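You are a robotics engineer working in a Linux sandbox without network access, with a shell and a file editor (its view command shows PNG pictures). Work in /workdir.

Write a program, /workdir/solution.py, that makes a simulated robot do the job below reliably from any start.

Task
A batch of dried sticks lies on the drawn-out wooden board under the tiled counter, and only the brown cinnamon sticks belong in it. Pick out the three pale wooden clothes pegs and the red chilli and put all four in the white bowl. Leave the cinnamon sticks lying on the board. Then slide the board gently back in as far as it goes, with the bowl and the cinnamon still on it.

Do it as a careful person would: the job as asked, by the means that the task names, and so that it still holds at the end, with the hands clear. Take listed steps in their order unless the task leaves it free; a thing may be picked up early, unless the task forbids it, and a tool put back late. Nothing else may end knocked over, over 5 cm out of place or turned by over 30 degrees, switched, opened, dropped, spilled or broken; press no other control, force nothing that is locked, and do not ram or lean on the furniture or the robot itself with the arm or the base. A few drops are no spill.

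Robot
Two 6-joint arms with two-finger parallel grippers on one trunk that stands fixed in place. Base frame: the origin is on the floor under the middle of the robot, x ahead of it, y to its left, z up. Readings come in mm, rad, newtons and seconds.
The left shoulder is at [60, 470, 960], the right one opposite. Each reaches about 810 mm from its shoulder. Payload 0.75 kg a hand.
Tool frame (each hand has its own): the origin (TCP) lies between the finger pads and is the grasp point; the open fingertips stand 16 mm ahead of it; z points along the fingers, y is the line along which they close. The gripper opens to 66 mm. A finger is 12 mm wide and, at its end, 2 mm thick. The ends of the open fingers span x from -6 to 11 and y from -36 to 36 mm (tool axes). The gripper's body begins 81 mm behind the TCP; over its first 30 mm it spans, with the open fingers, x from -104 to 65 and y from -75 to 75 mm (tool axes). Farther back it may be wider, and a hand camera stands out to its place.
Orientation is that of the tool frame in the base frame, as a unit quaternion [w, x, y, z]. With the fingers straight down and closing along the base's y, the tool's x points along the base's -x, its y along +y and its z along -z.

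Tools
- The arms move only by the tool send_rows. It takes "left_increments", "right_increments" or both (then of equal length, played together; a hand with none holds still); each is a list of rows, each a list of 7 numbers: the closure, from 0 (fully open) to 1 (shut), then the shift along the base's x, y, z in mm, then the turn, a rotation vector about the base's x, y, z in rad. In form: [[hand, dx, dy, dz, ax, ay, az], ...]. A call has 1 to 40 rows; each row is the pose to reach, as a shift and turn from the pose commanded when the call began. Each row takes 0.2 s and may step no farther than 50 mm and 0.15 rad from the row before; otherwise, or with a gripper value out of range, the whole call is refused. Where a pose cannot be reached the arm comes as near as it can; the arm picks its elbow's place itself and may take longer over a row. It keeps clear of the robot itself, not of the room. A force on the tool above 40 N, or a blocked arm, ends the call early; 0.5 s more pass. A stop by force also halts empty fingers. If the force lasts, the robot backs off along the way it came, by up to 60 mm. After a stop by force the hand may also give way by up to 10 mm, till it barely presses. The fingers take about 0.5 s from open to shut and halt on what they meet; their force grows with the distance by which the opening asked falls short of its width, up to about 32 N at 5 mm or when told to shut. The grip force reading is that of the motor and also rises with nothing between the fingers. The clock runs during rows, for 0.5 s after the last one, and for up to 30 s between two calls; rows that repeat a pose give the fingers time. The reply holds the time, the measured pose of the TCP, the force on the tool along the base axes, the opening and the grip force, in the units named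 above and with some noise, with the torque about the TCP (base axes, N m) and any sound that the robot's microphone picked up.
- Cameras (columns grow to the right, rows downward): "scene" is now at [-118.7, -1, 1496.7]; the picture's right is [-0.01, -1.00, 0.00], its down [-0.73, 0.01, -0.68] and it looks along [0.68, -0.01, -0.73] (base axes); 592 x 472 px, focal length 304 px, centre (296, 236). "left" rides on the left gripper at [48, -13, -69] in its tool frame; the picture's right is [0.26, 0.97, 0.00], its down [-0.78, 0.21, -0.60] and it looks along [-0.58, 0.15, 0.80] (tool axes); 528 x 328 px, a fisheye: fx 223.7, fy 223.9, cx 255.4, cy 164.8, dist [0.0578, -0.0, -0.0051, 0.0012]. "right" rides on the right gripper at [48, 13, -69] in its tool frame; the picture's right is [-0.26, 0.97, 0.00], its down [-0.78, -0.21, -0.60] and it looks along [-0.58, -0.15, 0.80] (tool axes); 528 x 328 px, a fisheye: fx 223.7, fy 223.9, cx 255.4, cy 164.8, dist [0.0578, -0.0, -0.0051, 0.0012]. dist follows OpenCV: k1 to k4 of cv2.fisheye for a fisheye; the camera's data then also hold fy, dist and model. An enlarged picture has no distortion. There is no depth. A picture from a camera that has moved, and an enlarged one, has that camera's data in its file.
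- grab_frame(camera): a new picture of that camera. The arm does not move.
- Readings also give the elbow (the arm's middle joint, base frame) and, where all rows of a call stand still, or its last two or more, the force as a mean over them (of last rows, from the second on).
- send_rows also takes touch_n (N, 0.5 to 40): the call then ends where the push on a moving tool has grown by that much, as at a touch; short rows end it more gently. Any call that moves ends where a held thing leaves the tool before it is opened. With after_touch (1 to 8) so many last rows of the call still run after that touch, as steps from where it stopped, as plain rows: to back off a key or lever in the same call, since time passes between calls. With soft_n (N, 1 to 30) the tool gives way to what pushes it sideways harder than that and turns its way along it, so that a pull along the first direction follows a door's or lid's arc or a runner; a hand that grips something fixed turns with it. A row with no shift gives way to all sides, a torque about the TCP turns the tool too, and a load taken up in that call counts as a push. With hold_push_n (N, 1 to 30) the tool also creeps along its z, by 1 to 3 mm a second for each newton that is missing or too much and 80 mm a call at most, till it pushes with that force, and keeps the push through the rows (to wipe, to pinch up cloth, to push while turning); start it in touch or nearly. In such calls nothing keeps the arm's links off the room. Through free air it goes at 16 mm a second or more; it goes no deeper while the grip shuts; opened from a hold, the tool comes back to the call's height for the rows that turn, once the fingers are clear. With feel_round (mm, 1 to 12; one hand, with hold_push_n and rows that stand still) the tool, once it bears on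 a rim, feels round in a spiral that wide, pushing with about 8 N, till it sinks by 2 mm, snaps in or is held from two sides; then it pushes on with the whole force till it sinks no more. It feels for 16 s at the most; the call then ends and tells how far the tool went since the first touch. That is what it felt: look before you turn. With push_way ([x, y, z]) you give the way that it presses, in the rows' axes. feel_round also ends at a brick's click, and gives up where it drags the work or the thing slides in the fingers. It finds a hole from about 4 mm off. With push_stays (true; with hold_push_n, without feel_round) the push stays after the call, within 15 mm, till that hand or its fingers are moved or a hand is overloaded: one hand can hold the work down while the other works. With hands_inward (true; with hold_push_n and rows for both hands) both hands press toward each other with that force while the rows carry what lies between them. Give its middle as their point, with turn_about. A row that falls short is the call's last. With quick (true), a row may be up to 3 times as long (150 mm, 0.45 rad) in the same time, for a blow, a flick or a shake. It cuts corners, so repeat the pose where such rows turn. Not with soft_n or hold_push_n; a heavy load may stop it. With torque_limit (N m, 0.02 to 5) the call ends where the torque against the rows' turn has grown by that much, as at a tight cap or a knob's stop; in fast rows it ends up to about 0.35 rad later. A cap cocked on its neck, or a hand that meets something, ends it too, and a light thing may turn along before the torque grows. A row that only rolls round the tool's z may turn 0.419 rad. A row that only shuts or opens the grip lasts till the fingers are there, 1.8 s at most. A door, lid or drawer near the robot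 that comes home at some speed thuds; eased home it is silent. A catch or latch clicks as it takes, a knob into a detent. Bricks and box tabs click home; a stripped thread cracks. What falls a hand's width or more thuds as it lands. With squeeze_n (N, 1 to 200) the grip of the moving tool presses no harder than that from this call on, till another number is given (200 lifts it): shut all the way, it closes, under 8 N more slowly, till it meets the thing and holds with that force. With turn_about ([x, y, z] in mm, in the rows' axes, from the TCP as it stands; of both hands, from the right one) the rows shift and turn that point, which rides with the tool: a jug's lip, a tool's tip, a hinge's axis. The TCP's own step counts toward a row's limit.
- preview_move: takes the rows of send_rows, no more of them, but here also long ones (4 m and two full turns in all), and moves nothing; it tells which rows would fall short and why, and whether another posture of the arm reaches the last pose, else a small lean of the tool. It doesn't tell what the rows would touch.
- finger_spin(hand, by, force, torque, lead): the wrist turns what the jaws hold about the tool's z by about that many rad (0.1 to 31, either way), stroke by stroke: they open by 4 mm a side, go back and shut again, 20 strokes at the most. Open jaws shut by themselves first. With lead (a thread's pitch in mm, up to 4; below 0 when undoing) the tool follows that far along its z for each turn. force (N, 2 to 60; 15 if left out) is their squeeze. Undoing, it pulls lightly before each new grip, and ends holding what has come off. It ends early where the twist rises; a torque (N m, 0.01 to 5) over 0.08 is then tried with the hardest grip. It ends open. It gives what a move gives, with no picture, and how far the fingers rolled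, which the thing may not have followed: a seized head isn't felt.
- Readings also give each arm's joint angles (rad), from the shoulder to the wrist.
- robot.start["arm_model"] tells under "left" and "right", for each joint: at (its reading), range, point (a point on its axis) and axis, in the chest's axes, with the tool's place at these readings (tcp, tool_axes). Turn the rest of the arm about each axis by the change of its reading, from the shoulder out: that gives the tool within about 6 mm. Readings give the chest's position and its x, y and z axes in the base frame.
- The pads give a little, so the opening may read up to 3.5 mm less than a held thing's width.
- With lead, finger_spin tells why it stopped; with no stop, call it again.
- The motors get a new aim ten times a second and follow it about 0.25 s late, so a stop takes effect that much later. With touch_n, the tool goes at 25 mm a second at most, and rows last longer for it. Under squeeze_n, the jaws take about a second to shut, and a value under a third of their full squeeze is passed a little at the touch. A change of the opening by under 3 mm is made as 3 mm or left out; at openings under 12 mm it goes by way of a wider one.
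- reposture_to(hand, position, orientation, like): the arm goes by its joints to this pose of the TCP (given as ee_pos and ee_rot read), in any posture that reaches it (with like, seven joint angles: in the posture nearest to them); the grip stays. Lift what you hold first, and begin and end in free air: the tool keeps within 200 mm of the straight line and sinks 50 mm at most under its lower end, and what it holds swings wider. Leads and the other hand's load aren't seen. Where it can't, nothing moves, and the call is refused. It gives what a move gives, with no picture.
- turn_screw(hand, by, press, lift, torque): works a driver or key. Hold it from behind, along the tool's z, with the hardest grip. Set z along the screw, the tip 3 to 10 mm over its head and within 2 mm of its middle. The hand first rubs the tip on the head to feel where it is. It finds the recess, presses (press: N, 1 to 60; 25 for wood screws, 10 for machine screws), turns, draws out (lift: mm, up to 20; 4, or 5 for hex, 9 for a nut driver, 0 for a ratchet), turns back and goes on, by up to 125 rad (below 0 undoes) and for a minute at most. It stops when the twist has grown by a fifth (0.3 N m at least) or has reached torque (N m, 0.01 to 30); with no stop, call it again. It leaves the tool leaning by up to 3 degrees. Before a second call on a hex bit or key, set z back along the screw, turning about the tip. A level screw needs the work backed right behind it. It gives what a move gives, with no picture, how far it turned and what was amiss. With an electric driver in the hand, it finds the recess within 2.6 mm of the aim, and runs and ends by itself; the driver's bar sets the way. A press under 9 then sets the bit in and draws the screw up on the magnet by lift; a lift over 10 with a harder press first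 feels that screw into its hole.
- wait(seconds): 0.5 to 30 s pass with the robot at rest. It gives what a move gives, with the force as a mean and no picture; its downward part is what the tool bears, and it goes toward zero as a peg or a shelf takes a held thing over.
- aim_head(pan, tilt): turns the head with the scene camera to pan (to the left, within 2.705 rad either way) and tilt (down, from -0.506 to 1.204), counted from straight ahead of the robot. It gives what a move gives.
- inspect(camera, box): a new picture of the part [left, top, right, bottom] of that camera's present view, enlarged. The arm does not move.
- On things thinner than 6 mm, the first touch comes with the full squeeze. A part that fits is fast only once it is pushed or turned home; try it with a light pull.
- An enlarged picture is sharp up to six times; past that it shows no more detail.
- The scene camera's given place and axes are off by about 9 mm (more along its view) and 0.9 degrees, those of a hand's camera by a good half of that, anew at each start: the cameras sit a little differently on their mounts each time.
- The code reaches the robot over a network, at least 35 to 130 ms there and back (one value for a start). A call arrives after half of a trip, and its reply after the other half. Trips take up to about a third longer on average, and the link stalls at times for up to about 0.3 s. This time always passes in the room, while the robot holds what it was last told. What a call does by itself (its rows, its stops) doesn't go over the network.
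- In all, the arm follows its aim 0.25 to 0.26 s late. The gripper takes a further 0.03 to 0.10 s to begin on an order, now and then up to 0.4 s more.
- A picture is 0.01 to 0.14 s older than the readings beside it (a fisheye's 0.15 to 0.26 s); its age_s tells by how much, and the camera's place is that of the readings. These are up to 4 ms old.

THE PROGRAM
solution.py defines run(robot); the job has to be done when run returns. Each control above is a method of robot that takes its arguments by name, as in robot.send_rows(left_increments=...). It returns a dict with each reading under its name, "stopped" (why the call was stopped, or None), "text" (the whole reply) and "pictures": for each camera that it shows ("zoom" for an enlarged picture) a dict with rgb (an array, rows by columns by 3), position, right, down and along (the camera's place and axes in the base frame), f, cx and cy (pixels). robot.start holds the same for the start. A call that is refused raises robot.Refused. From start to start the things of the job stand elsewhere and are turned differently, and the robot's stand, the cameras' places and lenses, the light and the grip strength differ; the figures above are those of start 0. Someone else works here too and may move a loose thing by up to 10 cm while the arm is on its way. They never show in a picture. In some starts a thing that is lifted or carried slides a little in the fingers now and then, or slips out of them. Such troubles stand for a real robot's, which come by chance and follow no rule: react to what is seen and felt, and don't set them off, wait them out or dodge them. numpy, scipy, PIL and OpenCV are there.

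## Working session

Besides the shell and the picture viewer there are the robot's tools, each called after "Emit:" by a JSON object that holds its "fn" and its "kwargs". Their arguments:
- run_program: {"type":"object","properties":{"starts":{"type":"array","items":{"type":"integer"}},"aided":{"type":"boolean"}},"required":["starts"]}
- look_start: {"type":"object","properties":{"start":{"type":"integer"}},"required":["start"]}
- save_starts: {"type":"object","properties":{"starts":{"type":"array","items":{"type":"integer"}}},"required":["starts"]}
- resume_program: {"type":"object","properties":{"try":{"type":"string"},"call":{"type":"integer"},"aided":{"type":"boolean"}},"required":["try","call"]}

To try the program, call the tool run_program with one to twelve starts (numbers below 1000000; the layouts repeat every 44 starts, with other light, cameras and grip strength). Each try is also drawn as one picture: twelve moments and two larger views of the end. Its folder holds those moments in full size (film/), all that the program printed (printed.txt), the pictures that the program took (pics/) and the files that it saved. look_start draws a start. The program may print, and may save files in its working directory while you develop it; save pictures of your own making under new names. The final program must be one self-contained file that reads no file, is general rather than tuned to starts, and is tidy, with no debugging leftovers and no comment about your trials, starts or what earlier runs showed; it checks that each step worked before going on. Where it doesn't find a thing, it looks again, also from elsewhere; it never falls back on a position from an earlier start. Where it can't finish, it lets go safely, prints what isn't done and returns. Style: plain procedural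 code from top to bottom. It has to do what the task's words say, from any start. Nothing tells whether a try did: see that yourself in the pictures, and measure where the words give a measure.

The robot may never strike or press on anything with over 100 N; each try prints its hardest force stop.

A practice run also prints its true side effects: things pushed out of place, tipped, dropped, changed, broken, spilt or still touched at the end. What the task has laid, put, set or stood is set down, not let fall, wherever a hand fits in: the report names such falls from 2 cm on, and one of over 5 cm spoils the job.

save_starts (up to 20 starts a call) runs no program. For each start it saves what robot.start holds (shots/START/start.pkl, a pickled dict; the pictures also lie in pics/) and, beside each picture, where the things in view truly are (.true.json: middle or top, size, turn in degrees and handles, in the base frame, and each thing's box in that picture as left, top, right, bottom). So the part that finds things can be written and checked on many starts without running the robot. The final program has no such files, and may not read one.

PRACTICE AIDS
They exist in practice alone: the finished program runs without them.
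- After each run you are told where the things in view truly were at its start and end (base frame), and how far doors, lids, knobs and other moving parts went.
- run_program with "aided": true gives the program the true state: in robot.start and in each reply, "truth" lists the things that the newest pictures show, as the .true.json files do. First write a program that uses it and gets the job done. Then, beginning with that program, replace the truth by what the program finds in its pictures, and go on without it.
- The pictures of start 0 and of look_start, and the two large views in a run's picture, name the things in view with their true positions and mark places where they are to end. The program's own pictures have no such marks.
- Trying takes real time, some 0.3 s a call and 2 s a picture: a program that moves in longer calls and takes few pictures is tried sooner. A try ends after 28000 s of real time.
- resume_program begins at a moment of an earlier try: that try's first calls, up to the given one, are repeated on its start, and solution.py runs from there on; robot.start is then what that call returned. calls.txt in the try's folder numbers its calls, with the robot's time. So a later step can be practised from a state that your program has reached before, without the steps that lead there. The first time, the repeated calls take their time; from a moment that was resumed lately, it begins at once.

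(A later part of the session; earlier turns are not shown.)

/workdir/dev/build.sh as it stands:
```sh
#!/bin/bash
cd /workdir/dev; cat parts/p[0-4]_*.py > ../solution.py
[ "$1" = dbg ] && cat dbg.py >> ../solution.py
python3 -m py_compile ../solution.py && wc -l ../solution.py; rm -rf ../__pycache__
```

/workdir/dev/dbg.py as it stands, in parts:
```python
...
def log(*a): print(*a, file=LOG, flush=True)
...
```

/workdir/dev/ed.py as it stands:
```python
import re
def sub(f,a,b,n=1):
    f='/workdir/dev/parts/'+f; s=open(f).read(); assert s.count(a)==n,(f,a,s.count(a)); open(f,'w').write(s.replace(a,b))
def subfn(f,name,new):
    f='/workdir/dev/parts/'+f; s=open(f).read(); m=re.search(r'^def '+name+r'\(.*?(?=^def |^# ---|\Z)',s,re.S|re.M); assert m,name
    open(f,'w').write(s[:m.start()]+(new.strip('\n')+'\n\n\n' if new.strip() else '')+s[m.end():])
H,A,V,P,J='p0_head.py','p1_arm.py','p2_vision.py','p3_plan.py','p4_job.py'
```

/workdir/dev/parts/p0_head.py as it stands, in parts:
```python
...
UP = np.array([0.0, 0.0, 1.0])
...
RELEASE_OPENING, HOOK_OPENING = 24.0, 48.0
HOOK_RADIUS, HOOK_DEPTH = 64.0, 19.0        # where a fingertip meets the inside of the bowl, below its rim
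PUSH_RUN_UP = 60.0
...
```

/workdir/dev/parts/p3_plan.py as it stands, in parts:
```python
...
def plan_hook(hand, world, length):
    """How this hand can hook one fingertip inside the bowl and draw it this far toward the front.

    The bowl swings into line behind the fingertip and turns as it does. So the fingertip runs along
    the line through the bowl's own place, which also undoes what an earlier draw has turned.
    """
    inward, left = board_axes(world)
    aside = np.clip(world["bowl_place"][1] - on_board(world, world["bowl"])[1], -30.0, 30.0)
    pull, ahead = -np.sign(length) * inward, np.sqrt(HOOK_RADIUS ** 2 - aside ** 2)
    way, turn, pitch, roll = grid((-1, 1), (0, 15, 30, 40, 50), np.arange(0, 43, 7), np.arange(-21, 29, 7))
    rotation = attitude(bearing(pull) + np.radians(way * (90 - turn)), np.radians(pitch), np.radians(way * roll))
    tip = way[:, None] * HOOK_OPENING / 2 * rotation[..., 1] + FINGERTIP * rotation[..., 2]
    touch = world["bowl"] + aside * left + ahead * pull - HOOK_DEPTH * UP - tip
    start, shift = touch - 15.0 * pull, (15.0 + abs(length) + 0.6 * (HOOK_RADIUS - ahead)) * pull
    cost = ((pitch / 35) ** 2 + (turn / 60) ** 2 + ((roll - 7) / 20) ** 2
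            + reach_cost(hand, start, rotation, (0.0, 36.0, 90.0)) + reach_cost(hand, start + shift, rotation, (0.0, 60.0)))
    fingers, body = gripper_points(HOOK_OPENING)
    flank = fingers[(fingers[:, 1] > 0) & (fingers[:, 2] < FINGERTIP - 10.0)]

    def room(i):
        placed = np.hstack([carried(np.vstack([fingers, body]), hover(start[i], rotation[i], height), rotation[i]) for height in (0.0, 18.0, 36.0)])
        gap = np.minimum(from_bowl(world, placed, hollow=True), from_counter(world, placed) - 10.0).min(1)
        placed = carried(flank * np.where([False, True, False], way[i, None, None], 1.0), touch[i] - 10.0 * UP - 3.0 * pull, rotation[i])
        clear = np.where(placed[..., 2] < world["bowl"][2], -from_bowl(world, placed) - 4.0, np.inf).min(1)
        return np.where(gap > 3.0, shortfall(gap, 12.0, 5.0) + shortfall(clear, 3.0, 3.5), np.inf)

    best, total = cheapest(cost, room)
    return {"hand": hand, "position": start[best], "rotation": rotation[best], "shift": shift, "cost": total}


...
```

Emit:
{"fn": "resume_program", "kwargs": {"try": "015_start9", "call": 108, "aided": true}}

```text
start 9: the program ran to its end; ended at 233 s after 80 calls; force stops 0; side effects: bowl was pushed out of place; dried chilli was let fall 3 cm into its place; dolly peg was let fall 2 cm into its place; picture: runs/020_start9/film.png
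truly, at the start (base frame, mm): dried chilli middle [461.0, 152.0, 806.0], turned -100.0 degrees; soup bowl middle [682.0, 102.0, 830.0], turned -45.0 degrees; dolly peg middle [583.0, 215.0, 805.0], turned -45.0 degrees; dolly peg middle [618.0, 250.0, 805.0], turned -45.0 degrees; dolly peg middle [718.0, -93.0, 805.0], turned 80.0 degrees; pull-out board middle [728.0, 144.0, 786.0], slid to 200.0 (shut 0.0, open 200.0)
truly, at the end (base frame, mm): dried chilli middle [492.0, -67.0, 810.0], turned -24.0 degrees; soup bowl middle [487.0, -72.0, 830.0], turned -43.0 degrees; dolly peg middle [489.0, -66.0, 822.0], turned -22.0 degrees; dolly peg middle [478.0, -75.0, 819.0], turned -23.0 degrees; dolly peg middle [718.0, -93.0, 805.0], turned 80.0 degrees; pull-out board middle [728.0, 144.0, 786.0], slid to 200.0 (shut 0.0, open 200.0); cinnamon stick middle [795.0, 3.0, 804.0], turned -45.0 degrees
truly, parts that move: pull-out board slides from 0 (shut) to 200 (open) mm: 200 at the start, 199.9 to 200 on the way, 200 at the end
30 42 7 48 seen -552 -403 855 slack 31.0
 in ahead 42 tiplat -403 z 832 bowl -544 -405 -52.0 T 0
 drag ahead 49 tiplat -403 z 829 bowl -544 -405 -51.0 T 0
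 drag ahead 51 tiplat -403 z 833 bowl -525 -402 -48.0 T 0
 drag ahead 53 tiplat -403 z 837 bowl -506 -402 -47.0 T 0
 drag ahead 54 tiplat -404 z 838 bowl -486 -401 -44.0 T 1
 drag ahead 53 tiplat -403 z 836 bowl -460 -404 -48.0 T 4
45 42 7 0 seen -472 -404 857 slack 7.0
 in ahead 39 tiplat -403 z 839 bowl -461 -404 -52.0 T 3
 drag ahead 41 tiplat -399 z 826 bowl -454 -397 -51.0 T 18
 drag ahead 48 tiplat -405 z 834 bowl -441 -399 -46.0 T 8
 drag ahead 50 tiplat -406 z 841 bowl -425 -400 -44.0 T 0
 drag ahead 50 tiplat -405 z 842 bowl -403 -399 -45.0 T 0
 drag ahead 48 tiplat -403 z 840 bowl -377 -398 -46.0 T 0
30 35 -7 48 seen -388 -392 855 slack 26.0
 in ahead 39 tiplat -390 z 834 bowl -377 -398 -46.0 T 0
 drag ahead 50 tiplat -394 z 839 bowl -377 -398 -46.0 T 0
 drag ahead 49 tiplat -393 z 835 bowl -362 -397 -45.0 T 0
 drag ahead 48 tiplat -390 z 835 bowl -337 -395 -45.0 T 0
 drag ahead 52 tiplat -394 z 845 bowl -320 -394 -40.0 T 0
 drag ahead 51 tiplat -392 z 840 bowl -293 -394 -40.0 T 2
calls 80 clock 233.1 real 192
```

```bash
cd /workdir/dev; python3 - <<'EOF'
from ed import *
sub(H,'HOOK_RADIUS, HOOK_DEPTH = 64.0, 19.0 ','HOOK_RADIUS, HOOK_DEPTH = 61.0, 18.0 ')
sub(P,'start, shift = touch - 15.0 * pull, (15.0 + abs','start, shift = touch - 13.0 * pull, (13.0 + abs')
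sub(P,'touch[i] - 10.0 * UP - 3.0 * pull','touch[i] - 10.0 * UP')
EOF
./build.sh dbg
```

```text
1220 ../solution.py
```

Emit:
{"fn": "run_program", "kwargs": {"starts": [53,88,49,51,65,67,73,75,77,82,83,86], "aided": true}}

```text
start 53: the program ran to its end; ended at 381 s after 262 calls; force stops 0; side effects: none; picture: runs/021_start53/film.png
truly, at the start (base frame, mm): dried chilli middle [461.0, 152.0, 806.0], turned -100.0 degrees; soup bowl middle [682.0, 102.0, 830.0], turned -45.0 degrees; dolly peg middle [583.0, 215.0, 805.0], turned -45.0 degrees; dolly peg middle [618.0, 250.0, 805.0], turned -45.0 degrees; dolly peg middle [718.0, -93.0, 805.0], turned 80.0 degrees; pull-out board middle [728.0, 144.0, 786.0], slid to 200.0 (shut 0.0, open 200.0)
truly, at the end (base frame, mm): dried chilli middle [689.0, 138.0, 810.0], turned -29.0 degrees; soup bowl middle [693.0, 143.0, 830.0], turned -38.0 degrees; dolly peg middle [696.0, 149.0, 821.0], turned -29.0 degrees; dolly peg middle [691.0, 140.0, 830.0], turned -17.0 degrees; dolly peg middle [695.0, 127.0, 825.0], turned -18.0 degrees; pull-out board middle [945.0, 361.0, 786.0], slid to -106.3 (shut 0.0, open 200.0)
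truly, parts that move: pull-out board slides from 0 (shut) to 200 (open) mm: 200 at the start, -106.3 to 200 on the way, -106.3 at the end
#121 draw_bowl True
#139 close_in None
#197 draw_bowl True
#215 draw_bowl True
#218 draw_bowl False
#259 push_board False
Not done: the bowl keeps the board about 14 mm from its stop.
calls 262 clock 380.6 real 1195

start 88: the program ran to its end; ended at 360 s after 236 calls; force stops 0; side effects: none; picture: runs/021_start88/film.png
truly, at the start (base frame, mm): dried chilli middle [490.0, 126.0, 806.0], turned -116.0 degrees; soup bowl middle [662.0, 153.0, 830.0], turned -45.0 degrees; dolly peg middle [488.0, 216.0, 805.0], turned -34.0 degrees; dolly peg middle [598.0, 301.0, 805.0], turned -45.0 degrees; dolly peg middle [684.0, -110.0, 805.0], turned -10.0 degrees; pull-out board middle [728.0, 215.0, 786.0], slid to 200.0 (shut 0.0, open 200.0)
truly, at the end (base frame, mm): dried chilli middle [695.0, 196.0, 810.0], turned -24.0 degrees; soup bowl middle [692.0, 189.0, 830.0], turned -42.0 degrees; dolly peg middle [695.0, 197.0, 822.0], turned -20.0 degrees; dolly peg middle [684.0, 186.0, 819.0], turned -24.0 degrees; dolly peg middle [697.0, 191.0, 832.0], turned 45.0 degrees; pull-out board middle [934.0, 420.0, 786.0], slid to -91.0 (shut 0.0, open 200.0)
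truly, parts that move: pull-out board slides from 0 (shut) to 200 (open) mm: 200 at the start, -91 to 200 on the way, -91 at the end
#116 draw_bowl True
#171 draw_bowl True
#189 draw_bowl True
#191 draw_bowl False
#233 push_board False
Not done: the bowl keeps the board about 29 mm from its stop.
calls 236 clock 359.4 real 1020

start 49: the program ran to its end; ended at 338 s after 214 calls; force stops 0; side effects: dried chilli was let fall 3 cm into its place; picture: runs/021_start49/film.png
truly, at the start (base frame, mm): dried chilli middle [511.0, -68.0, 806.0], turned 122.0 degrees; soup bowl middle [622.0, -16.0, 830.0], turned 35.0 degrees; dolly peg middle [520.0, 151.0, 805.0], turned -24.0 degrees; dolly peg middle [426.0, 127.0, 805.0], turned 144.0 degrees; dolly peg middle [671.0, -202.0, 805.0], turned -59.0 degrees; pull-out board middle [728.0, 144.0, 786.0], slid to 200.0 (shut 0.0, open 200.0); cinnamon stick middle [691.0, -153.0, 804.0], turned -45.0 degrees; cinnamon stick middle [726.0, -118.0, 804.0], turned -45.0 degrees
truly, at the end (base frame, mm): dried chilli middle [755.0, 120.0, 810.0], turned 144.0 degrees; soup bowl middle [755.0, 121.0, 830.0], turned 39.0 degrees; dolly peg middle [745.0, 113.0, 843.0], turned -143.0 degrees; dolly peg middle [754.0, 118.0, 833.0], turned 42.0 degrees; dolly peg middle [755.0, 118.0, 822.0], turned 39.0 degrees; pull-out board middle [888.0, 304.0, 786.0], slid to -26.2 (shut 0.0, open 200.0)
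truly, parts that move: pull-out board slides from 0 (shut) to 200 (open) mm: 200 at the start, -26.2 to 200 on the way, -26.2 at the end
#115 draw_bowl True
#117 draw_bowl False
#140 lay_on_board None
#175 draw_bowl False
#211 push_board False
Not done: the bowl keeps the board about 94 mm from its stop.
calls 214 clock 338.2 real 1091

start 51: the program ran to its end; ended at 363 s after 245 calls; force stops 0; side effects: none; picture: runs/021_start51/film.png
truly, at the start (base frame, mm): dried chilli middle [460.0, -3.0, 806.0], turned -42.0 degrees; soup bowl middle [623.0, 36.0, 830.0], turned -59.0 degrees; dolly peg middle [400.0, 78.0, 805.0], turned -27.0 degrees; dolly peg middle [530.0, 162.0, 805.0], turned -45.0 degrees; dolly peg middle [535.0, -75.0, 805.0], turned -40.0 degrees; pull-out board middle [728.0, 144.0, 786.0], slid to 200.0 (shut 0.0, open 200.0)
truly, at the end (base frame, mm): soup bowl middle [652.0, 69.0, 830.0], turned -45.0 degrees; dolly peg middle [651.0, 69.0, 823.0], turned -23.0 degrees; dolly peg middle [656.0, 80.0, 823.0], turned -23.0 degrees; dolly peg middle [640.0, 61.0, 821.0], turned -23.0 degrees; pull-out board middle [887.0, 303.0, 786.0], slid to -25.2 (shut 0.0, open 200.0)
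truly, parts that move: pull-out board slides from 0 (shut) to 200 (open) mm: 200 at the start, -25.2 to 200 on the way, -25.2 at the end
#155 draw_bowl True
#177 draw_bowl True
#203 draw_bowl True
#206 draw_bowl False
#242 push_board False
Not done: the bowl keeps the board about 93 mm from its stop.
calls 245 clock 362.6 real 1175

start 65: the program ran to its end; ended at 423 s after 273 calls; force stops 0; side effects: none; picture: runs/021_start65/film.png
truly, at the start (base frame, mm): dried chilli middle [483.0, 91.0, 806.0], turned 139.0 degrees; soup bowl middle [690.0, 111.0, 830.0], turned -45.0 degrees; dolly peg middle [496.0, 180.0, 805.0], turned 127.0 degrees; dolly peg middle [626.0, 259.0, 805.0], turned -45.0 degrees; dolly peg middle [682.0, -120.0, 805.0], turned 95.0 degrees; pull-out board middle [763.0, 180.0, 786.0], slid to 200.0 (shut 0.0, open 200.0)
truly, at the end (base frame, mm): dried chilli middle [715.0, 140.0, 810.0], turned 152.0 degrees; soup bowl middle [718.0, 147.0, 830.0], turned -39.0 degrees; dolly peg middle [710.0, 146.0, 833.0], turned 148.0 degrees; dolly peg middle [715.0, 141.0, 822.0], turned -32.0 degrees; dolly peg middle [703.0, 150.0, 844.0], turned 149.0 degrees; pull-out board middle [959.0, 375.0, 786.0], slid to -76.7 (shut 0.0, open 200.0)
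truly, parts that move: pull-out board slides from 0 (shut) to 200 (open) mm: 200 at the start, -76.7 to 200 on the way, -76.7 at the end
#105 draw_bowl False
#107 close_in None
#109 draw_bowl False
#134 lay_on_board None
#186 draw_bowl True
#208 draw_bowl True
#226 draw_bowl True
#228 draw_bowl False
#270 push_board False
Not done: the bowl keeps the board about 44 mm from its stop.
calls 273 clock 422.4 real 1151

start 67: the program ran to its end; ended at 425 s after 292 calls; force stops 0; side effects: cinnamon was pushed out of place; cinnamon was pushed out of place; picture: runs/021_start67/film.png
truly, at the start (base frame, mm): dried chilli middle [437.0, 40.0, 806.0], turned -45.0 degrees; soup bowl middle [560.0, -20.0, 830.0], turned -45.0 degrees; dolly peg middle [461.0, 93.0, 805.0], turned -45.0 degrees; dolly peg middle [625.0, 93.0, 805.0], turned 145.0 degrees; dolly peg middle [654.0, -138.0, 805.0], turned -50.0 degrees; pull-out board middle [763.0, 179.0, 786.0], slid to 200.0 (shut 0.0, open 200.0); cinnamon stick middle [673.0, -119.0, 804.0], turned -45.0 degrees; cinnamon stick middle [709.0, -83.0, 804.0], turned -45.0 degrees
truly, at the end (base frame, mm): dried chilli middle [757.0, 176.0, 810.0], turned 45.0 degrees; soup bowl middle [752.0, 178.0, 830.0], turned -43.0 degrees; dolly peg middle [751.0, 177.0, 822.0], turned -51.0 degrees; dolly peg middle [761.0, 174.0, 833.0], turned 138.0 degrees; dolly peg middle [744.0, 171.0, 841.0], turned -133.0 degrees; pull-out board middle [990.0, 406.0, 786.0], slid to -120.0 (shut 0.0, open 200.0)
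truly, parts that move: pull-out board slides from 0 (shut) to 200 (open) mm: 200 at the start, -120 to 200 on the way, -120 at the end
#114 pick None
#165 draw_bowl True
#183 draw_bowl True
#201 draw_bowl True
#221 draw_bowl True
#240 draw_bowl True
#243 draw_bowl False
calls 292 clock 424.4 real 1299

start 73: the program ran to its end; ended at 289 s after 196 calls; force stops 0; side effects: dried chilli was let fall 2 cm into its place; picture: runs/021_start73/film.png
truly, at the start (base frame, mm): dried chilli middle [503.0, 102.0, 806.0], turned -100.0 degrees; soup bowl middle [607.0, -13.0, 830.0], turned -136.0 degrees; dolly peg middle [470.0, 44.0, 805.0], turned 145.0 degrees; dolly peg middle [470.0, 161.0, 805.0], turned 66.0 degrees; dolly peg middle [646.0, -172.0, 805.0], turned -20.0 degrees; pull-out board middle [728.0, 144.0, 786.0], slid to 200.0 (shut 0.0, open 200.0); cinnamon stick middle [695.0, -158.0, 804.0], turned -45.0 degrees
truly, at the end (base frame, mm): dried chilli middle [732.0, 135.0, 810.0], turned -24.0 degrees; soup bowl middle [734.0, 137.0, 830.0], turned -122.0 degrees; dolly peg middle [723.0, 122.0, 825.0], turned 151.0 degrees; dolly peg middle [732.0, 132.0, 822.0], turned -27.0 degrees; dolly peg middle [733.0, 138.0, 833.0], turned 53.0 degrees; pull-out board middle [893.0, 308.0, 786.0], slid to -32.7 (shut 0.0, open 200.0)
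truly, parts that move: pull-out board slides from 0 (shut) to 200 (open) mm: 200 at the start, -32.7 to 200 on the way, -32.7 at the end
#154 draw_bowl True
#156 draw_bowl False
#193 push_board False
Not done: the bowl keeps the board about 86 mm from its stop.
calls 196 clock 288.5 real 880

start 75: the program ran to its end; ended at 485 s after 329 calls; force stops 0; side effects: none; picture: runs/021_start75/film.png
truly, at the start (base frame, mm): dried chilli middle [493.0, 98.0, 806.0], turned 166.0 degrees; soup bowl middle [628.0, 48.0, 830.0], turned -45.0 degrees; dolly peg middle [535.0, 148.0, 805.0], turned -60.0 degrees; dolly peg middle [564.0, 197.0, 805.0], turned -45.0 degrees; dolly peg middle [666.0, -133.0, 805.0], turned -56.0 degrees; pull-out board middle [763.0, 179.0, 786.0], slid to 200.0 (shut 0.0, open 200.0)
truly, at the end (base frame, mm): dried chilli middle [759.0, 191.0, 810.0], turned 145.0 degrees; soup bowl middle [758.0, 187.0, 830.0], turned -41.0 degrees; dolly peg middle [753.0, 183.0, 822.0], turned -37.0 degrees; dolly peg middle [743.0, 177.0, 825.0], turned -39.0 degrees; dolly peg middle [764.0, 198.0, 823.0], turned 149.0 degrees; pull-out board middle [917.0, 333.0, 786.0], slid to -17.1 (shut 0.0, open 200.0)
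truly, parts that move: pull-out board slides from 0 (shut) to 200 (open) mm: 200 at the start, -17.1 to 200 on the way, -17.1 at the end
#108 draw_bowl True
#126 draw_bowl True
#143 draw_bowl True
#160 draw_bowl True
#177 draw_bowl True
#195 draw_bowl True
#213 draw_bowl True
#231 draw_bowl True
#233 draw_bowl False
#261 lay_on_board None
#292 draw_bowl False
#326 push_board False
Not done: the bowl keeps the board about 101 mm from its stop.
calls 329 clock 484.6 real 1328

start 77: the program ran to its end; ended at 261 s after 185 calls; force stops 0; side effects: none; picture: runs/021_start77/film.png
truly, at the start (base frame, mm): dried chilli middle [412.0, 118.0, 806.0], turned -45.0 degrees; soup bowl middle [535.0, 59.0, 830.0], turned -45.0 degrees; dolly peg middle [436.0, 172.0, 805.0], turned -45.0 degrees; dolly peg middle [533.0, 200.0, 805.0], turned 44.0 degrees; dolly peg middle [638.0, -102.0, 805.0], turned 130.0 degrees; pull-out board middle [763.0, 180.0, 786.0], slid to 200.0 (shut 0.0, open 200.0); cinnamon stick middle [648.0, -40.0, 804.0], turned -45.0 degrees; cinnamon stick middle [684.0, -5.0, 804.0], turned -45.0 degrees
truly, at the end (base frame, mm): dried chilli middle [712.0, 235.0, 810.0], turned -41.0 degrees; soup bowl middle [711.0, 233.0, 830.0], turned -47.0 degrees; dolly peg middle [714.0, 235.0, 822.0], turned -44.0 degrees; dolly peg middle [708.0, 237.0, 833.0], turned 131.0 degrees; dolly peg middle [707.0, 225.0, 842.0], turned -133.0 degrees; pull-out board middle [964.0, 380.0, 786.0], slid to -83.7 (shut 0.0, open 200.0)
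truly, parts that move: pull-out board slides from 0 (shut) to 200 (open) mm: 200 at the start, -83.7 to 200 on the way, -83.7 at the end
#140 draw_bowl True
#142 draw_bowl False
#182 push_board False
Not done: the bowl keeps the board about 34 mm from its stop.
calls 185 clock 260.9 real 734

start 82: the program ran to its end; ended at 346 s after 225 calls; force stops 0; side effects: none; picture: runs/021_start82/film.png
truly, at the start (base frame, mm): dried chilli middle [395.0, -3.0, 806.0], turned -45.0 degrees; soup bowl middle [609.0, 29.0, 830.0], turned -137.0 degrees; dolly peg middle [462.0, 11.0, 805.0], turned 125.0 degrees; dolly peg middle [455.0, 159.0, 805.0], turned -77.0 degrees; dolly peg middle [595.0, -197.0, 805.0], turned -45.0 degrees; pull-out board middle [728.0, 144.0, 786.0], slid to 200.0 (shut 0.0, open 200.0); cinnamon stick middle [631.0, -161.0, 804.0], turned -45.0 degrees; cinnamon stick middle [666.0, -126.0, 804.0], turned -45.0 degrees
truly, at the end (base frame, mm): dried chilli middle [635.0, 58.0, 810.0], turned -43.0 degrees; soup bowl middle [639.0, 61.0, 830.0], turned -138.0 degrees; dolly peg middle [632.0, 54.0, 823.0], turned 133.0 degrees; dolly peg middle [641.0, 62.0, 822.0], turned -47.0 degrees; dolly peg middle [642.0, 63.0, 832.0], turned 44.0 degrees; pull-out board middle [877.0, 293.0, 786.0], slid to -10.1 (shut 0.0, open 200.0)
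truly, parts that move: pull-out board slides from 0 (shut) to 200 (open) mm: 200 at the start, -10.1 to 200 on the way, -10.1 at the end
#110 draw_bowl True
#161 draw_bowl True
#184 draw_bowl True
#187 draw_bowl False
#222 push_board False
Not done: the bowl keeps the board about 106 mm from its stop.
calls 225 clock 345.4 real 963

start 83: the program ran to its end; ended at 338 s after 227 calls; force stops 1, the hardest at 40 N; side effects: none; picture: runs/021_start83/film.png
truly, at the start (base frame, mm): dried chilli middle [527.0, 145.0, 806.0], turned -105.0 degrees; soup bowl middle [688.0, 108.0, 830.0], turned -45.0 degrees; dolly peg middle [589.0, 222.0, 805.0], turned -45.0 degrees; dolly peg middle [624.0, 257.0, 805.0], turned -45.0 degrees; dolly peg middle [709.0, -97.0, 805.0], turned -122.0 degrees; pull-out board middle [728.0, 144.0, 786.0], slid to 200.0 (shut 0.0, open 200.0)
truly, at the end (base frame, mm): dried chilli middle [711.0, 137.0, 810.0], turned -31.0 degrees; soup bowl middle [713.0, 142.0, 830.0], turned -41.0 degrees; dolly peg middle [712.0, 138.0, 822.0], turned -22.0 degrees; dolly peg middle [719.0, 133.0, 833.0], turned -21.0 degrees; dolly peg middle [709.0, 153.0, 839.0], turned -140.0 degrees; pull-out board middle [953.0, 370.0, 786.0], slid to -118.8 (shut 0.0, open 200.0)
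truly, parts that move: pull-out board slides from 0 (shut) to 200 (open) mm: 200 at the start, -118.8 to 200 on the way, -118.8 at the end
#61 stopped in row 4 (left hand): the force on the tool passed its limit at 40 N (the readings
#122 draw_bowl True
#178 draw_bowl True
#180 draw_bowl False
#224 push_board False
calls 227 clock 337.5 real 1015

start 86: the program ran to its end; ended at 385 s after 258 calls; force stops 0; side effects: none; picture: runs/021_start86/film.png
truly, at the start (base frame, mm): dried chilli middle [418.0, 36.0, 806.0], turned 128.0 degrees; soup bowl middle [586.0, 50.0, 830.0], turned 51.0 degrees; dolly peg middle [416.0, 102.0, 805.0], turned -41.0 degrees; dolly peg middle [473.0, 186.0, 805.0], turned -76.0 degrees; dolly peg middle [608.0, -164.0, 805.0], turned 175.0 degrees; pull-out board middle [728.0, 144.0, 786.0], slid to 200.0 (shut 0.0, open 200.0); cinnamon stick middle [642.0, -105.0, 804.0], turned -45.0 degrees
truly, at the end (base frame, mm): dried chilli middle [709.0, 165.0, 810.0], turned 128.0 degrees; soup bowl middle [706.0, 166.0, 830.0], turned 39.0 degrees; dolly peg middle [701.0, 161.0, 822.0], turned -51.0 degrees; dolly peg middle [686.0, 160.0, 827.0], turned -57.0 degrees; dolly peg middle [712.0, 163.0, 832.0], turned -123.0 degrees; pull-out board middle [869.0, 285.0, 786.0], slid to 1.2 (shut 0.0, open 200.0)
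truly, parts that move: pull-out board slides from 0 (shut) to 200 (open) mm: 200 at the start, 1.2 to 200 on the way, 1.2 at the end
#44 close_in None
#119 draw_bowl True
#166 draw_bowl True
#183 draw_bowl True
#201 draw_bowl True
#219 draw_bowl True
#221 draw_bowl False
#255 push_board False
Not done: the bowl keeps the board about 118 mm from its stop.
calls 258 clock 384.7 real 1101
```

```bash
cd /workdir; cat > dev/lb.sh <<'EOF'
#!/bin/bash
# bowl draws of a run
python3 - "$1" <<'PY'
import re,sys
last=None
for l in open(sys.argv[1]+'/log.txt'):
    m=re.search(r'TRUTH.*bowl\[(\d+), (-?\d+), (\d+)\](\S+)',l)
    if m: x,y=int(m[1]),int(m[2]); cur=f"true u{(x+y)*.7071:.0f} v{(y-x)*.7071:.0f} {m[4]}"
    if l.startswith('< survey'):
        m=re.search(r'front=\[\s*(\S+)\s+(\S+).*counter=(\S+) slid=(\S+).*bowl=\[\s*(\S+)\s+(\S+).*bowl_place=\[(.*?)\]',l)
        if m:
            fx,fy,bx,by=map(float,(m[1],m[2],m[5],m[6])); sv=f"seen u{(bx-fx+by-fy)*.7071:.0f} v{(by-fy-bx+fx)*.7071:.0f} place[{m[7]}] counter {m[3]} slid {m[4]}"
    if l.startswith('< plan_draw'): print(cur,'|',sv,'|',l.strip())
    if l.startswith('< plan_hook') and 'inf' not in l: print('      ',re.sub(r'position=\[.*?\] ','',l.strip()))
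    if l.startswith('< sight_bowl None'): print('       sight None')
PY
EOF
chmod +x dev/lb.sh; for s in 67 75 86; do echo == $s; dev/lb.sh runs/021_start$s; done
```

```text
== 67
true u387 v-409 -43.0 | seen u90 v1 place[98.  1.] counter 450.41 slid 13.00 | < plan_draw 32.00
       < plan_hook {hand=left rotation=(-76, 35, 7) shift=[-32.3 -31.3  -0. ] cost=1.32}
       < plan_hook {hand=right rotation=(134, 0, -14) shift=[-32.3 -31.3  -0. ] cost=1.46}
true u366 v-412 -49.0 | seen u68 v-2 place[98.  1.] counter 450.41 slid 13.00 | < plan_draw 10.00
       < plan_hook {hand=left rotation=(-76, 35, 7) shift=[-16.5 -16.   -0. ] cost=1.31}
       < plan_hook {hand=right rotation=(-46, 0, 7) shift=[-16.5 -16.   -0. ] cost=0.56}
true u349 v-406 -43.0 | seen u52 v4 place[98.  1.] counter 450.41 slid 13.00 | < plan_draw -8.00
       < plan_hook {hand=left rotation=(-31, 35, 0) shift=[15.1 14.7  0. ] cost=1.19}
       < plan_hook {hand=right rotation=(84, 42, -21) shift=[15.1 14.7  0. ] cost=5.88}
true u349 v-407 -43.0 | seen u51 v4 place[98.  1.] counter 450.41 slid 13.00 | < plan_draw -8.00
       < plan_hook {hand=left rotation=(-31, 35, 0) shift=[15.1 14.7  0. ] cost=1.19}
       < plan_hook {hand=right rotation=(84, 42, -21) shift=[15.1 14.7  0. ] cost=5.85}
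true u349 v-407 -43.0 | seen u51 v4 place[98.  1.] counter 450.41 slid 13.00 | < plan_draw -8.00
       < plan_hook {hand=left rotation=(-31, 35, 0) shift=[15.1 14.7  0. ] cost=1.19}
       < plan_hook {hand=right rotation=(84, 42, -21) shift=[15.1 14.7  0. ] cost=5.87}
true u350 v-407 -43.0 | seen u52 v4 place[98.  1.] counter 450.41 slid 13.00 | < plan_draw None
== 75
true u484 v-403 -42.0 | seen u197 v10 place[193.6   2.2] counter 461.91 slid 1.00 | < plan_draw 42.00
       < plan_hook {hand=left rotation=(-60, 35, 7) shift=[-39.1 -39.1  -0. ] cost=1.12}
true u460 v-403 -41.0 | seen u174 v10 place[193.6   2.2] counter 461.91 slid 1.00 | < plan_draw 20.00
       < plan_hook {hand=left rotation=(-60, 35, 7) shift=[-23.5 -23.5  -0. ] cost=1.12}
       < plan_hook {hand=right rotation=(-45, 14, 28) shift=[-23.5 -23.5  -0. ] cost=11.17}
true u453 v-403 -41.0 | seen u167 v9 place[193.6   2.2] counter 461.91 slid 1.00 | < plan_draw 12.00
       < plan_hook {hand=left rotation=(-60, 35, 7) shift=[-17.8 -17.8  -0. ] cost=1.12}
       < plan_hook {hand=right rotation=(-45, 7, 28) shift=[-17.8 -17.8  -0. ] cost=10.85}
true u453 v-403 -42.0 | seen u167 v9 place[193.6   2.2] counter 461.91 slid 1.00 | < plan_draw 12.00
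       < plan_hook {hand=left rotation=(-60, 35, 7) shift=[-17.8 -17.8  -0. ] cost=1.13}
       < plan_hook {hand=right rotation=(-45, 7, 28) shift=[-17.8 -17.8  -0. ] cost=10.79}
true u452 v-404 -42.0 | seen u167 v9 place[193.6   2.2] counter 461.91 slid 1.00 | < plan_draw 12.00
       < plan_hook {hand=left rotation=(-60, 35, 7) shift=[-17.8 -17.8  -0. ] cost=1.13}
       < plan_hook {hand=right rotation=(-45, 7, 28) shift=[-17.8 -17.8  -0. ] cost=10.80}
true u452 v-404 -42.0 | seen u167 v9 place[193.6   2.2] counter 461.91 slid 1.00 | < plan_draw 12.00
       < plan_hook {hand=left rotation=(-60, 35, 7) shift=[-17.8 -17.8  -0. ] cost=1.13}
       < plan_hook {hand=right rotation=(-45, 7, 28) shift=[-17.8 -17.8  -0. ] cost=10.81}
true u453 v-403 -41.0 | seen u167 v9 place[193.6   2.2] counter 461.91 slid 1.00 | < plan_draw 12.00
       < plan_hook {hand=left rotation=(-60, 35, 7) shift=[-17.8 -17.8  -0. ] cost=1.12}
       < plan_hook {hand=right rotation=(-45, 7, 28) shift=[-17.8 -17.8  -0. ] cost=10.86}
true u452 v-404 -41.0 | seen u167 v9 place[193.6   2.2] counter 461.91 slid 1.00 | < plan_draw 12.00
       < plan_hook {hand=left rotation=(-60, 35, 7) shift=[-17.8 -17.8  -0. ] cost=1.12}
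       < plan_hook {hand=right rotation=(-45, 7, 28) shift=[-17.8 -17.8  -0. ] cost=10.87}
true u452 v-404 -41.0 | seen u167 v9 place[193.6   2.2] counter 461.91 slid 1.00 | < plan_draw 12.00
true u453 v-403 -41.0 | seen u167 v9 place[193.6   2.2] counter 461.91 slid 1.00 | < plan_draw 12.00
== 86
true u451 v-379 51.0 | seen u213 v41 place[214.5  36.6] counter 457.61 slid 1.00 | < plan_draw 38.00
       < plan_hook {hand=left rotation=(-59, 28, 0) shift=[-35.3 -36.8  -0. ] cost=0.83}
       < plan_hook {hand=right rotation=(136, 0, -28) shift=[-35.3 -36.8  -0. ] cost=9.84}
true u424 v-384 37.0 | seen u186 v36 place[214.5  36.6] counter 457.61 slid 1.00 | < plan_draw 12.00
       < plan_hook {hand=left rotation=(-59, 28, 0) shift=[-17.4 -18.1  -0. ] cost=0.94}
       < plan_hook {hand=right rotation=(136, 7, -21) shift=[-17.4 -18.1  -0. ] cost=4.51}
true u421 v-383 38.0 | seen u183 v37 place[214.5  36.6] counter 457.61 slid 1.00 | < plan_draw 8.00
       < plan_hook {hand=left rotation=(-59, 28, 0) shift=[-14.6 -15.2  -0. ] cost=0.88}
       < plan_hook {hand=right rotation=(136, 7, -21) shift=[-14.6 -15.2  -0. ] cost=4.36}
true u420 v-382 38.0 | seen u183 v37 place[214.5  36.6] counter 457.61 slid 1.00 | < plan_draw 8.00
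       < plan_hook {hand=left rotation=(-59, 28, 0) shift=[-14.6 -15.2  -0. ] cost=0.88}
       < plan_hook {hand=right rotation=(136, 7, -21) shift=[-14.6 -15.2  -0. ] cost=4.38}
true u419 v-383 38.0 | seen u183 v37 place[214.5  36.6] counter 457.61 slid 1.00 | < plan_draw 8.00
       < plan_hook {hand=left rotation=(-59, 28, 0) shift=[-14.6 -15.2  -0. ] cost=0.88}
       < plan_hook {hand=right rotation=(136, 7, -21) shift=[-14.6 -15.2  -0. ] cost=4.36}
true u419 v-382 39.0 | seen u182 v37 place[214.5  36.6] counter 457.61 slid 1.00 | < plan_draw None
```

```bash
cd /workdir; grep "TRUTH" runs/021_start67/log.txt | sed 's/.*\(board.*\)/\1/' | uniq -c | cut -c1-120 | tail -32
```

```text
      1 board[772, 188, 786]187.3
      3 board[772, 188, 786]187.3 stick[682, -110, 804]-45.0 stick[717, -74, 804]-45.0
      1 board[772, 188, 786]187.3
      3 board[772, 188, 786]187.3 stick[683, -110, 804]-46.0 stick[718, -74, 804]-45.0
      2 board[772, 188, 786]187.5 stick[748, -119, 804]-96.0 stick[850, -33, 804]-155.0
      2 board[772, 188, 786]187.5
      2 board[772, 188, 786]187.5 stick[748, -119, 804]-96.0 stick[850, -33, 804]-155.0
      1 board[772, 188, 786]187.5
      2 board[772, 188, 786]187.5 stick[748, -119, 804]-96.0 stick[850, -33, 804]-155.0
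      1 board[772, 188, 786]187.6
      2 board[772, 188, 786]187.6 stick[748, -119, 804]-96.0 stick[850, -33, 804]-155.0
      1 board[772, 188, 786]187.6
      2 board[772, 188, 786]187.6 stick[748, -119, 804]-96.0 stick[850, -33, 804]-155.0
      1 board[772, 188, 786]187.6
      2 board[772, 188, 786]187.6 stick[748, -119, 804]-96.0 stick[850, -33, 804]-155.0
      3 board[772, 188, 786]187.6
      2 board[772, 188, 786]187.6 stick[748, -119, 804]-96.0
      1 board[784, 200, 786]171.2 stick[760, -107, 804]-96.0
      1 board[801, 217, 786]146.3 stick[777, -89, 804]-96.0
      1 board[820, 236, 786]119.8 stick[796, -71, 804]-96.0
      1 board[838, 254, 786]94.2 stick[814, -53, 804]-96.0
      1 board[857, 273, 786]67.0 stick[833, -33, 804]-96.0
      1 board[874, 289, 786]44.3 stick[849, -17, 804]-96.0
      1 board[891, 307, 786]19.7 stick[867, 0, 804]-96.0
      1 board[911, 327, 786]-9.1 stick[887, 20, 804]-96.0 stick[989, 107, 804]-155.0
      1 board[930, 346, 786]-35.3 stick[906, 39, 804]-96.0 stick[1007, 125, 804]-155.0
      1 board[949, 365, 786]-62.3 stick[925, 58, 804]-96.0 stick[1026, 144, 804]-155.0
      1 board[965, 381, 786]-84.5 stick[941, 74, 804]-96.0 stick[1042, 160, 804]-155.0
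      1 board[979, 395, 786]-105.3 stick[955, 88, 804]-96.0 stick[1057, 175, 804]-155.0
      1 board[988, 403, 786]-117.0 stick[963, 97, 804]-96.0 stick[1065, 183, 804]-155.0
      4 board[990, 406, 786]-120.0 stick[966, 99, 804]-96.0 stick[1067, 185, 804]-155.0
      1 board[990, 406, 786]-120.0
```

```bash
cd /workdir; cat dev/parts/p0_head.py dev/parts/p1_arm.py
```

```text
"""Put the clothes pegs and the chilli in the bowl, then slide the board in.

Lengths are in mm and angles in rad. Places are in the robot's base frame.
"""
import cv2
import numpy as np
from scipy.optimize import minimize
from scipy.spatial.transform import Rotation

UP = np.array([0.0, 0.0, 1.0])

# The robot.
SHOULDER = {"left": np.array([60.0, 470.0, 960.0]), "right": np.array([60.0, -470.0, 960.0])}
UPPER_ARM, FOREARM, HAND = 305.9, 300.1, 200.0
LOWEST_UPPER_ARM = 1.419    # from the vertical
FINGERTIP = 16.0            # ahead of the TCP
FULL_OPENING = 66.0

# The furniture: a board with straight sides and a half-elliptic nose, under a counter.
BOARD_TOP, BOARD_THICKNESS = 800.0, 28.0
BOARD_HALF_WIDTH, BOARD_NOSE = 314.0, 262.0
RAIL_BOTTOM, COUNTER_TOP = 831.0, 892.0
BOARD_HOME = 144.0          # about this much of the board stands out when it is at its stop

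# The things. The bowl's outside is given as (radius, height) from its foot to its rim.
BOWL_PROFILE = np.array([(34.0, 800.0), (54.0, 816.0), (66.0, 838.0), (74.0, 861.0)])
RIM_RADIUS, RIM_HEIGHT = BOWL_PROFILE[-1]
LENGTH = {"peg": 90.0, "chilli": 68.0, "cinnamon": 80.0}
THICKNESS = 12.0
WANTED = {"peg": 3, "chilli": 1}
SURE_FIT = {"peg": 0.45, "chilli": 0.32, "cinnamon": 0.45}
SQUEEZE = {"peg": 20.0, "chilli": 6.0}      # N
PILE = (8.0, 20.0, 30.0, 34.0)              # over the bowl's foot, with none to three things in it
LEEWAY = 46.0                               # how far from its place the bowl may end

# The hand's ways.
CLEAR_HEIGHT = RIM_HEIGHT + 45.0            # fingertips pass over everything on the board
FAR_HEIGHT, NEAR_HEIGHT = 105.0, 30.0       # over a pose, where the hand's camera looks
RELEASE_OPENING, HOOK_OPENING = 24.0, 48.0
HOOK_RADIUS, HOOK_DEPTH = 61.0, 18.0        # where a fingertip meets the inside of the bowl, below its rim
PUSH_RUN_UP = 60.0

latest = {}     # the robot's newest readings
closure = {}    # what each gripper was last told


def unit(angle):
    """The level unit vector(s) at this angle from the base's x."""
    angle = np.asarray(angle, float)
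    return np.stack([np.cos(angle), np.sin(angle), np.zeros_like(angle)], -1)


def level(vector):
    """The vector(s) without their upward part."""
    return vector * np.array([1.0, 1.0, 0.0])


def norm(vector):
    return np.linalg.norm(vector, axis=-1)


def bearing(vector):
    return np.arctan2(vector[..., 1], vector[..., 0])


def grid(*axes):
    """Every combination of the given values, as one flat array for each axis."""
    return [a.ravel() for a in np.meshgrid(*[np.asarray(a, float) for a in axes], indexing="ij")]


# ---------------------------------------------------------------- the arms

def attitude(heading, pitch, roll=0.0):
    """Fingers down, then pitched toward the heading and rolled to the left of it."""
    angles = np.stack(np.broadcast_arrays(heading, roll, np.pi - pitch), -1)
    return Rotation.from_euler("ZXY", angles).as_matrix()


def solve_joints(hand, position, rotation):
    """Joint angles for the pose(s), and the slack (about in mm) before the nearest limit of the arm."""
    wrist = position - HAND * rotation[..., 2] - SHOULDER[hand]
    span, waist = norm(wrist), bearing(wrist)
    slope = np.arctan2(norm(level(wrist)), wrist[..., 2])
    upper = slope - np.arccos(np.minimum((UPPER_ARM ** 2 + span ** 2 - FOREARM ** 2) / (2 * UPPER_ARM * span), 1.0))
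    fore = slope + np.arccos(np.minimum((FOREARM ** 2 + span ** 2 - UPPER_ARM ** 2) / (2 * FOREARM * span), 1.0))
    turn = np.swapaxes(Rotation.from_euler("ZY", np.stack([waist, fore], -1)).as_matrix(), -1, -2) @ rotation
    twist = np.arctan2(turn[..., 1, 2], turn[..., 0, 2])
    bend = np.arccos(np.clip(turn[..., 2, 2], -1.0, 1.0))
    spin = np.arctan2(turn[..., 2, 1], -turn[..., 2, 0])
    slack = np.min([UPPER_ARM + FOREARM - 4.0 - span, 250.0 * (LOWEST_UPPER_ARM - upper), 100.0 * (bend - 0.2),
                    100.0 * (2.2 - bend), 60.0 * (2.0 - np.abs(twist)), 60.0 * (3.0 - np.abs(spin))], 0)
    return np.stack([waist, upper, fore, twist, bend, spin], -1), slack


def forward(hand, joints):
    """The TCP's positions and rotations for an array of joint angles."""
    upper = Rotation.from_euler("ZY", joints[:, [0, 1]])
    fore = Rotation.from_euler("ZY", joints[:, [0, 2]])
    tool = fore * Rotation.from_euler("ZYZ", joints[:, 3:])
    return SHOULDER[hand] + UPPER_ARM * upper.apply(UP) + FOREARM * fore.apply(UP) + HAND * tool.apply(UP), tool.as_matrix()


def gripper_points(opening):
    """Points on the two fingers, and on the body with its cameras, in the tool frame."""
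    behind, x, y, side = grid(np.arange(0, 92, 7), (-1, 0, 1), (0, 1), (-1, 1))
    fingers = np.stack([x * np.minimum(6 + 0.42 * behind, 30),
                        side * (opening / 2 + y * np.minimum(2 + 0.45 * behind, 25)), FINGERTIP - behind], -1)
    rail = grid((-30, 30), np.linspace(-75, 75, 7), (-81, -111))
    cameras = grid((-104, -70, 45, 65), (-25, 0, 25), (-75, -111))
    return fingers, np.vstack([np.stack(rail, -1), np.stack(cameras, -1)])


def carried(points, position, rotation):
    """Tool frame points as they lie at the pose(s)."""
    return position[..., None, :] + points @ np.swapaxes(rotation, -1, -2)


def pose(hand):
    w, x, y, z = latest[f"{hand}_ee_rot"]
    return np.array(latest[f"{hand}_ee_pos"], float), Rotation.from_quat([x, y, z, w]).as_matrix()


def turn_between(start, end):
    """The rotation vector(s) that take one attitude to the other."""
    return Rotation.from_matrix(end @ np.swapaxes(start, -1, -2)).as_rotvec()


def send(robot, hand, steps, **options):
    """Play shifts and turns with the hand's present closure. Tells whether they ran to their end."""
    rows = [[closure[hand], *map(float, step)] for step in steps]
    latest.update(robot.send_rows(**{f"{hand}_increments": rows}, **options))
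    return latest["stopped"] is None


def follow(robot, hand, positions, rotations):
    """Go through these poses, a row each, and come to rest."""
    position, rotation = pose(hand)
    positions, rotations = np.vstack([positions, positions[-1:]]), np.vstack([rotations, rotations[-1:]])
    for first in range(0, len(positions), 22):
        part = slice(first, first + 22)
        if not send(robot, hand, np.hstack([positions[part] - position, turn_between(rotation, rotations[part])])):
            return False
        position, rotation = positions[part][-1], rotations[part][-1]
    return True


def glide(robot, hand, position, rotation, step=15.0):
    """Move in a straight line, by at most `step` a row."""
    start, facing = pose(hand)
    turn = turn_between(facing, rotation)
    count = int(np.ceil(max(norm(position - start) / step, norm(turn) / 0.08, 1.0)))
    shares = np.arange(1, count + 1)[:, None] / count
    return follow(robot, hand, start + shares * (position - start), Rotation.from_rotvec(shares * turn).as_matrix() @ facing)


def swing(robot, hand, position, rotation, step=30.0):
    """Move joint by joint, which keeps within the arm's limits, and never dip on the way."""
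    start, facing = pose(hand)
    shares = np.linspace(0.0, 1.0, 400)[:, None]
    joints = (1 - shares) * solve_joints(hand, start, facing)[0] + shares * solve_joints(hand, position, rotation)[0]
    positions, rotations = forward(hand, joints)
    positions[:, 2] = np.maximum(positions[:, 2], np.linspace(start[2], position[2], 400))
    effort = np.cumsum(np.maximum(norm(np.diff(positions, axis=0)) / step, norm(turn_between(rotations[:-1], rotations[1:])) / 0.1))
    rows = 1 + np.searchsorted(effort, np.linspace(0.0, effort[-1], int(effort[-1]) + 2)[1:])
    return follow(robot, hand, positions[rows], rotations[rows])


def settle(robot, hand, position, rotation, tolerance=3.0):
    """Correct what the soft joints leave short of the pose. Tells whether the hand got near it."""
    for _ in range(6):
        now, facing = pose(hand)
        if norm(position - now) < tolerance and norm(turn_between(facing, rotation)) < 0.05:
            break
        if not glide(robot, hand, position, rotation):
            return False
    return norm(position - pose(hand)[0]) < tolerance + 10.0


def open_to(robot, hand, opening):
    closure[hand] = float(np.clip(1.0 - opening / FULL_OPENING, 0.0, 1.0))
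    send(robot, hand, np.zeros((3, 6)))


def shut(robot, hand, force):
    """Close the fingers with this force. Gives the opening at which they stop."""
    closure[hand] = 1.0
    send(robot, hand, np.zeros((7, 6)), squeeze_n=force)
    return latest[f"{hand}_opening"]


def lower(robot, hand, position, rotation):
    """Sink in short steps to the position, or till the hand bears lightly on something. Gives the height that is left."""
    pressed = 0.0
    for _ in range(30):
        height, load = pose(hand)[0][2], latest[f"{hand}_wrist_force"][2]
        if height < position[2] + 1.0 or (pressed > 6.0 and load > 10.0):
            break
        drop = min(max(0.4 * (height - position[2]), 4.0), 12.0)
        if not glide(robot, hand, level(position) + (height - drop) * UP, rotation, step=6.0):
            break
        sunk = height - pose(hand)[0][2]
        pressed = pressed + drop - sunk if load > 3.0 and sunk < 0.3 * drop else 0.0
    if pressed > 6.0:
        send(robot, hand, [[0.0, 0.0, pressed, 0.0, 0.0, 0.0]])
    return pose(hand)[0][2] - position[2]


def rise(robot, hand, height):
    """Bring the fingertips up to this height, and a little back toward the shoulder."""
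    for _ in range(3):
        position, rotation = pose(hand)
        climb = height - (position + FINGERTIP * rotation[:, 2])[2]
        if climb < 10.0:
            return
        back = level(SHOULDER[hand] - position)
        glide(robot, hand, position + (climb + 18.0) * (UP + 0.2 * back / norm(back)), rotation)


def park(robot, hand):
    """Take the hand up and out of the head camera's view of the board."""
    place = SHOULDER[hand] + np.array([190.0, -30.0 * np.sign(SHOULDER[hand][1]), 150.0])
    for _ in range(3):
        if norm(pose(hand)[0] - place) < 40.0:
            return
        rise(robot, hand, CLEAR_HEIGHT)
        swing(robot, hand, place, attitude(0.0, 0.0), step=40.0)
```

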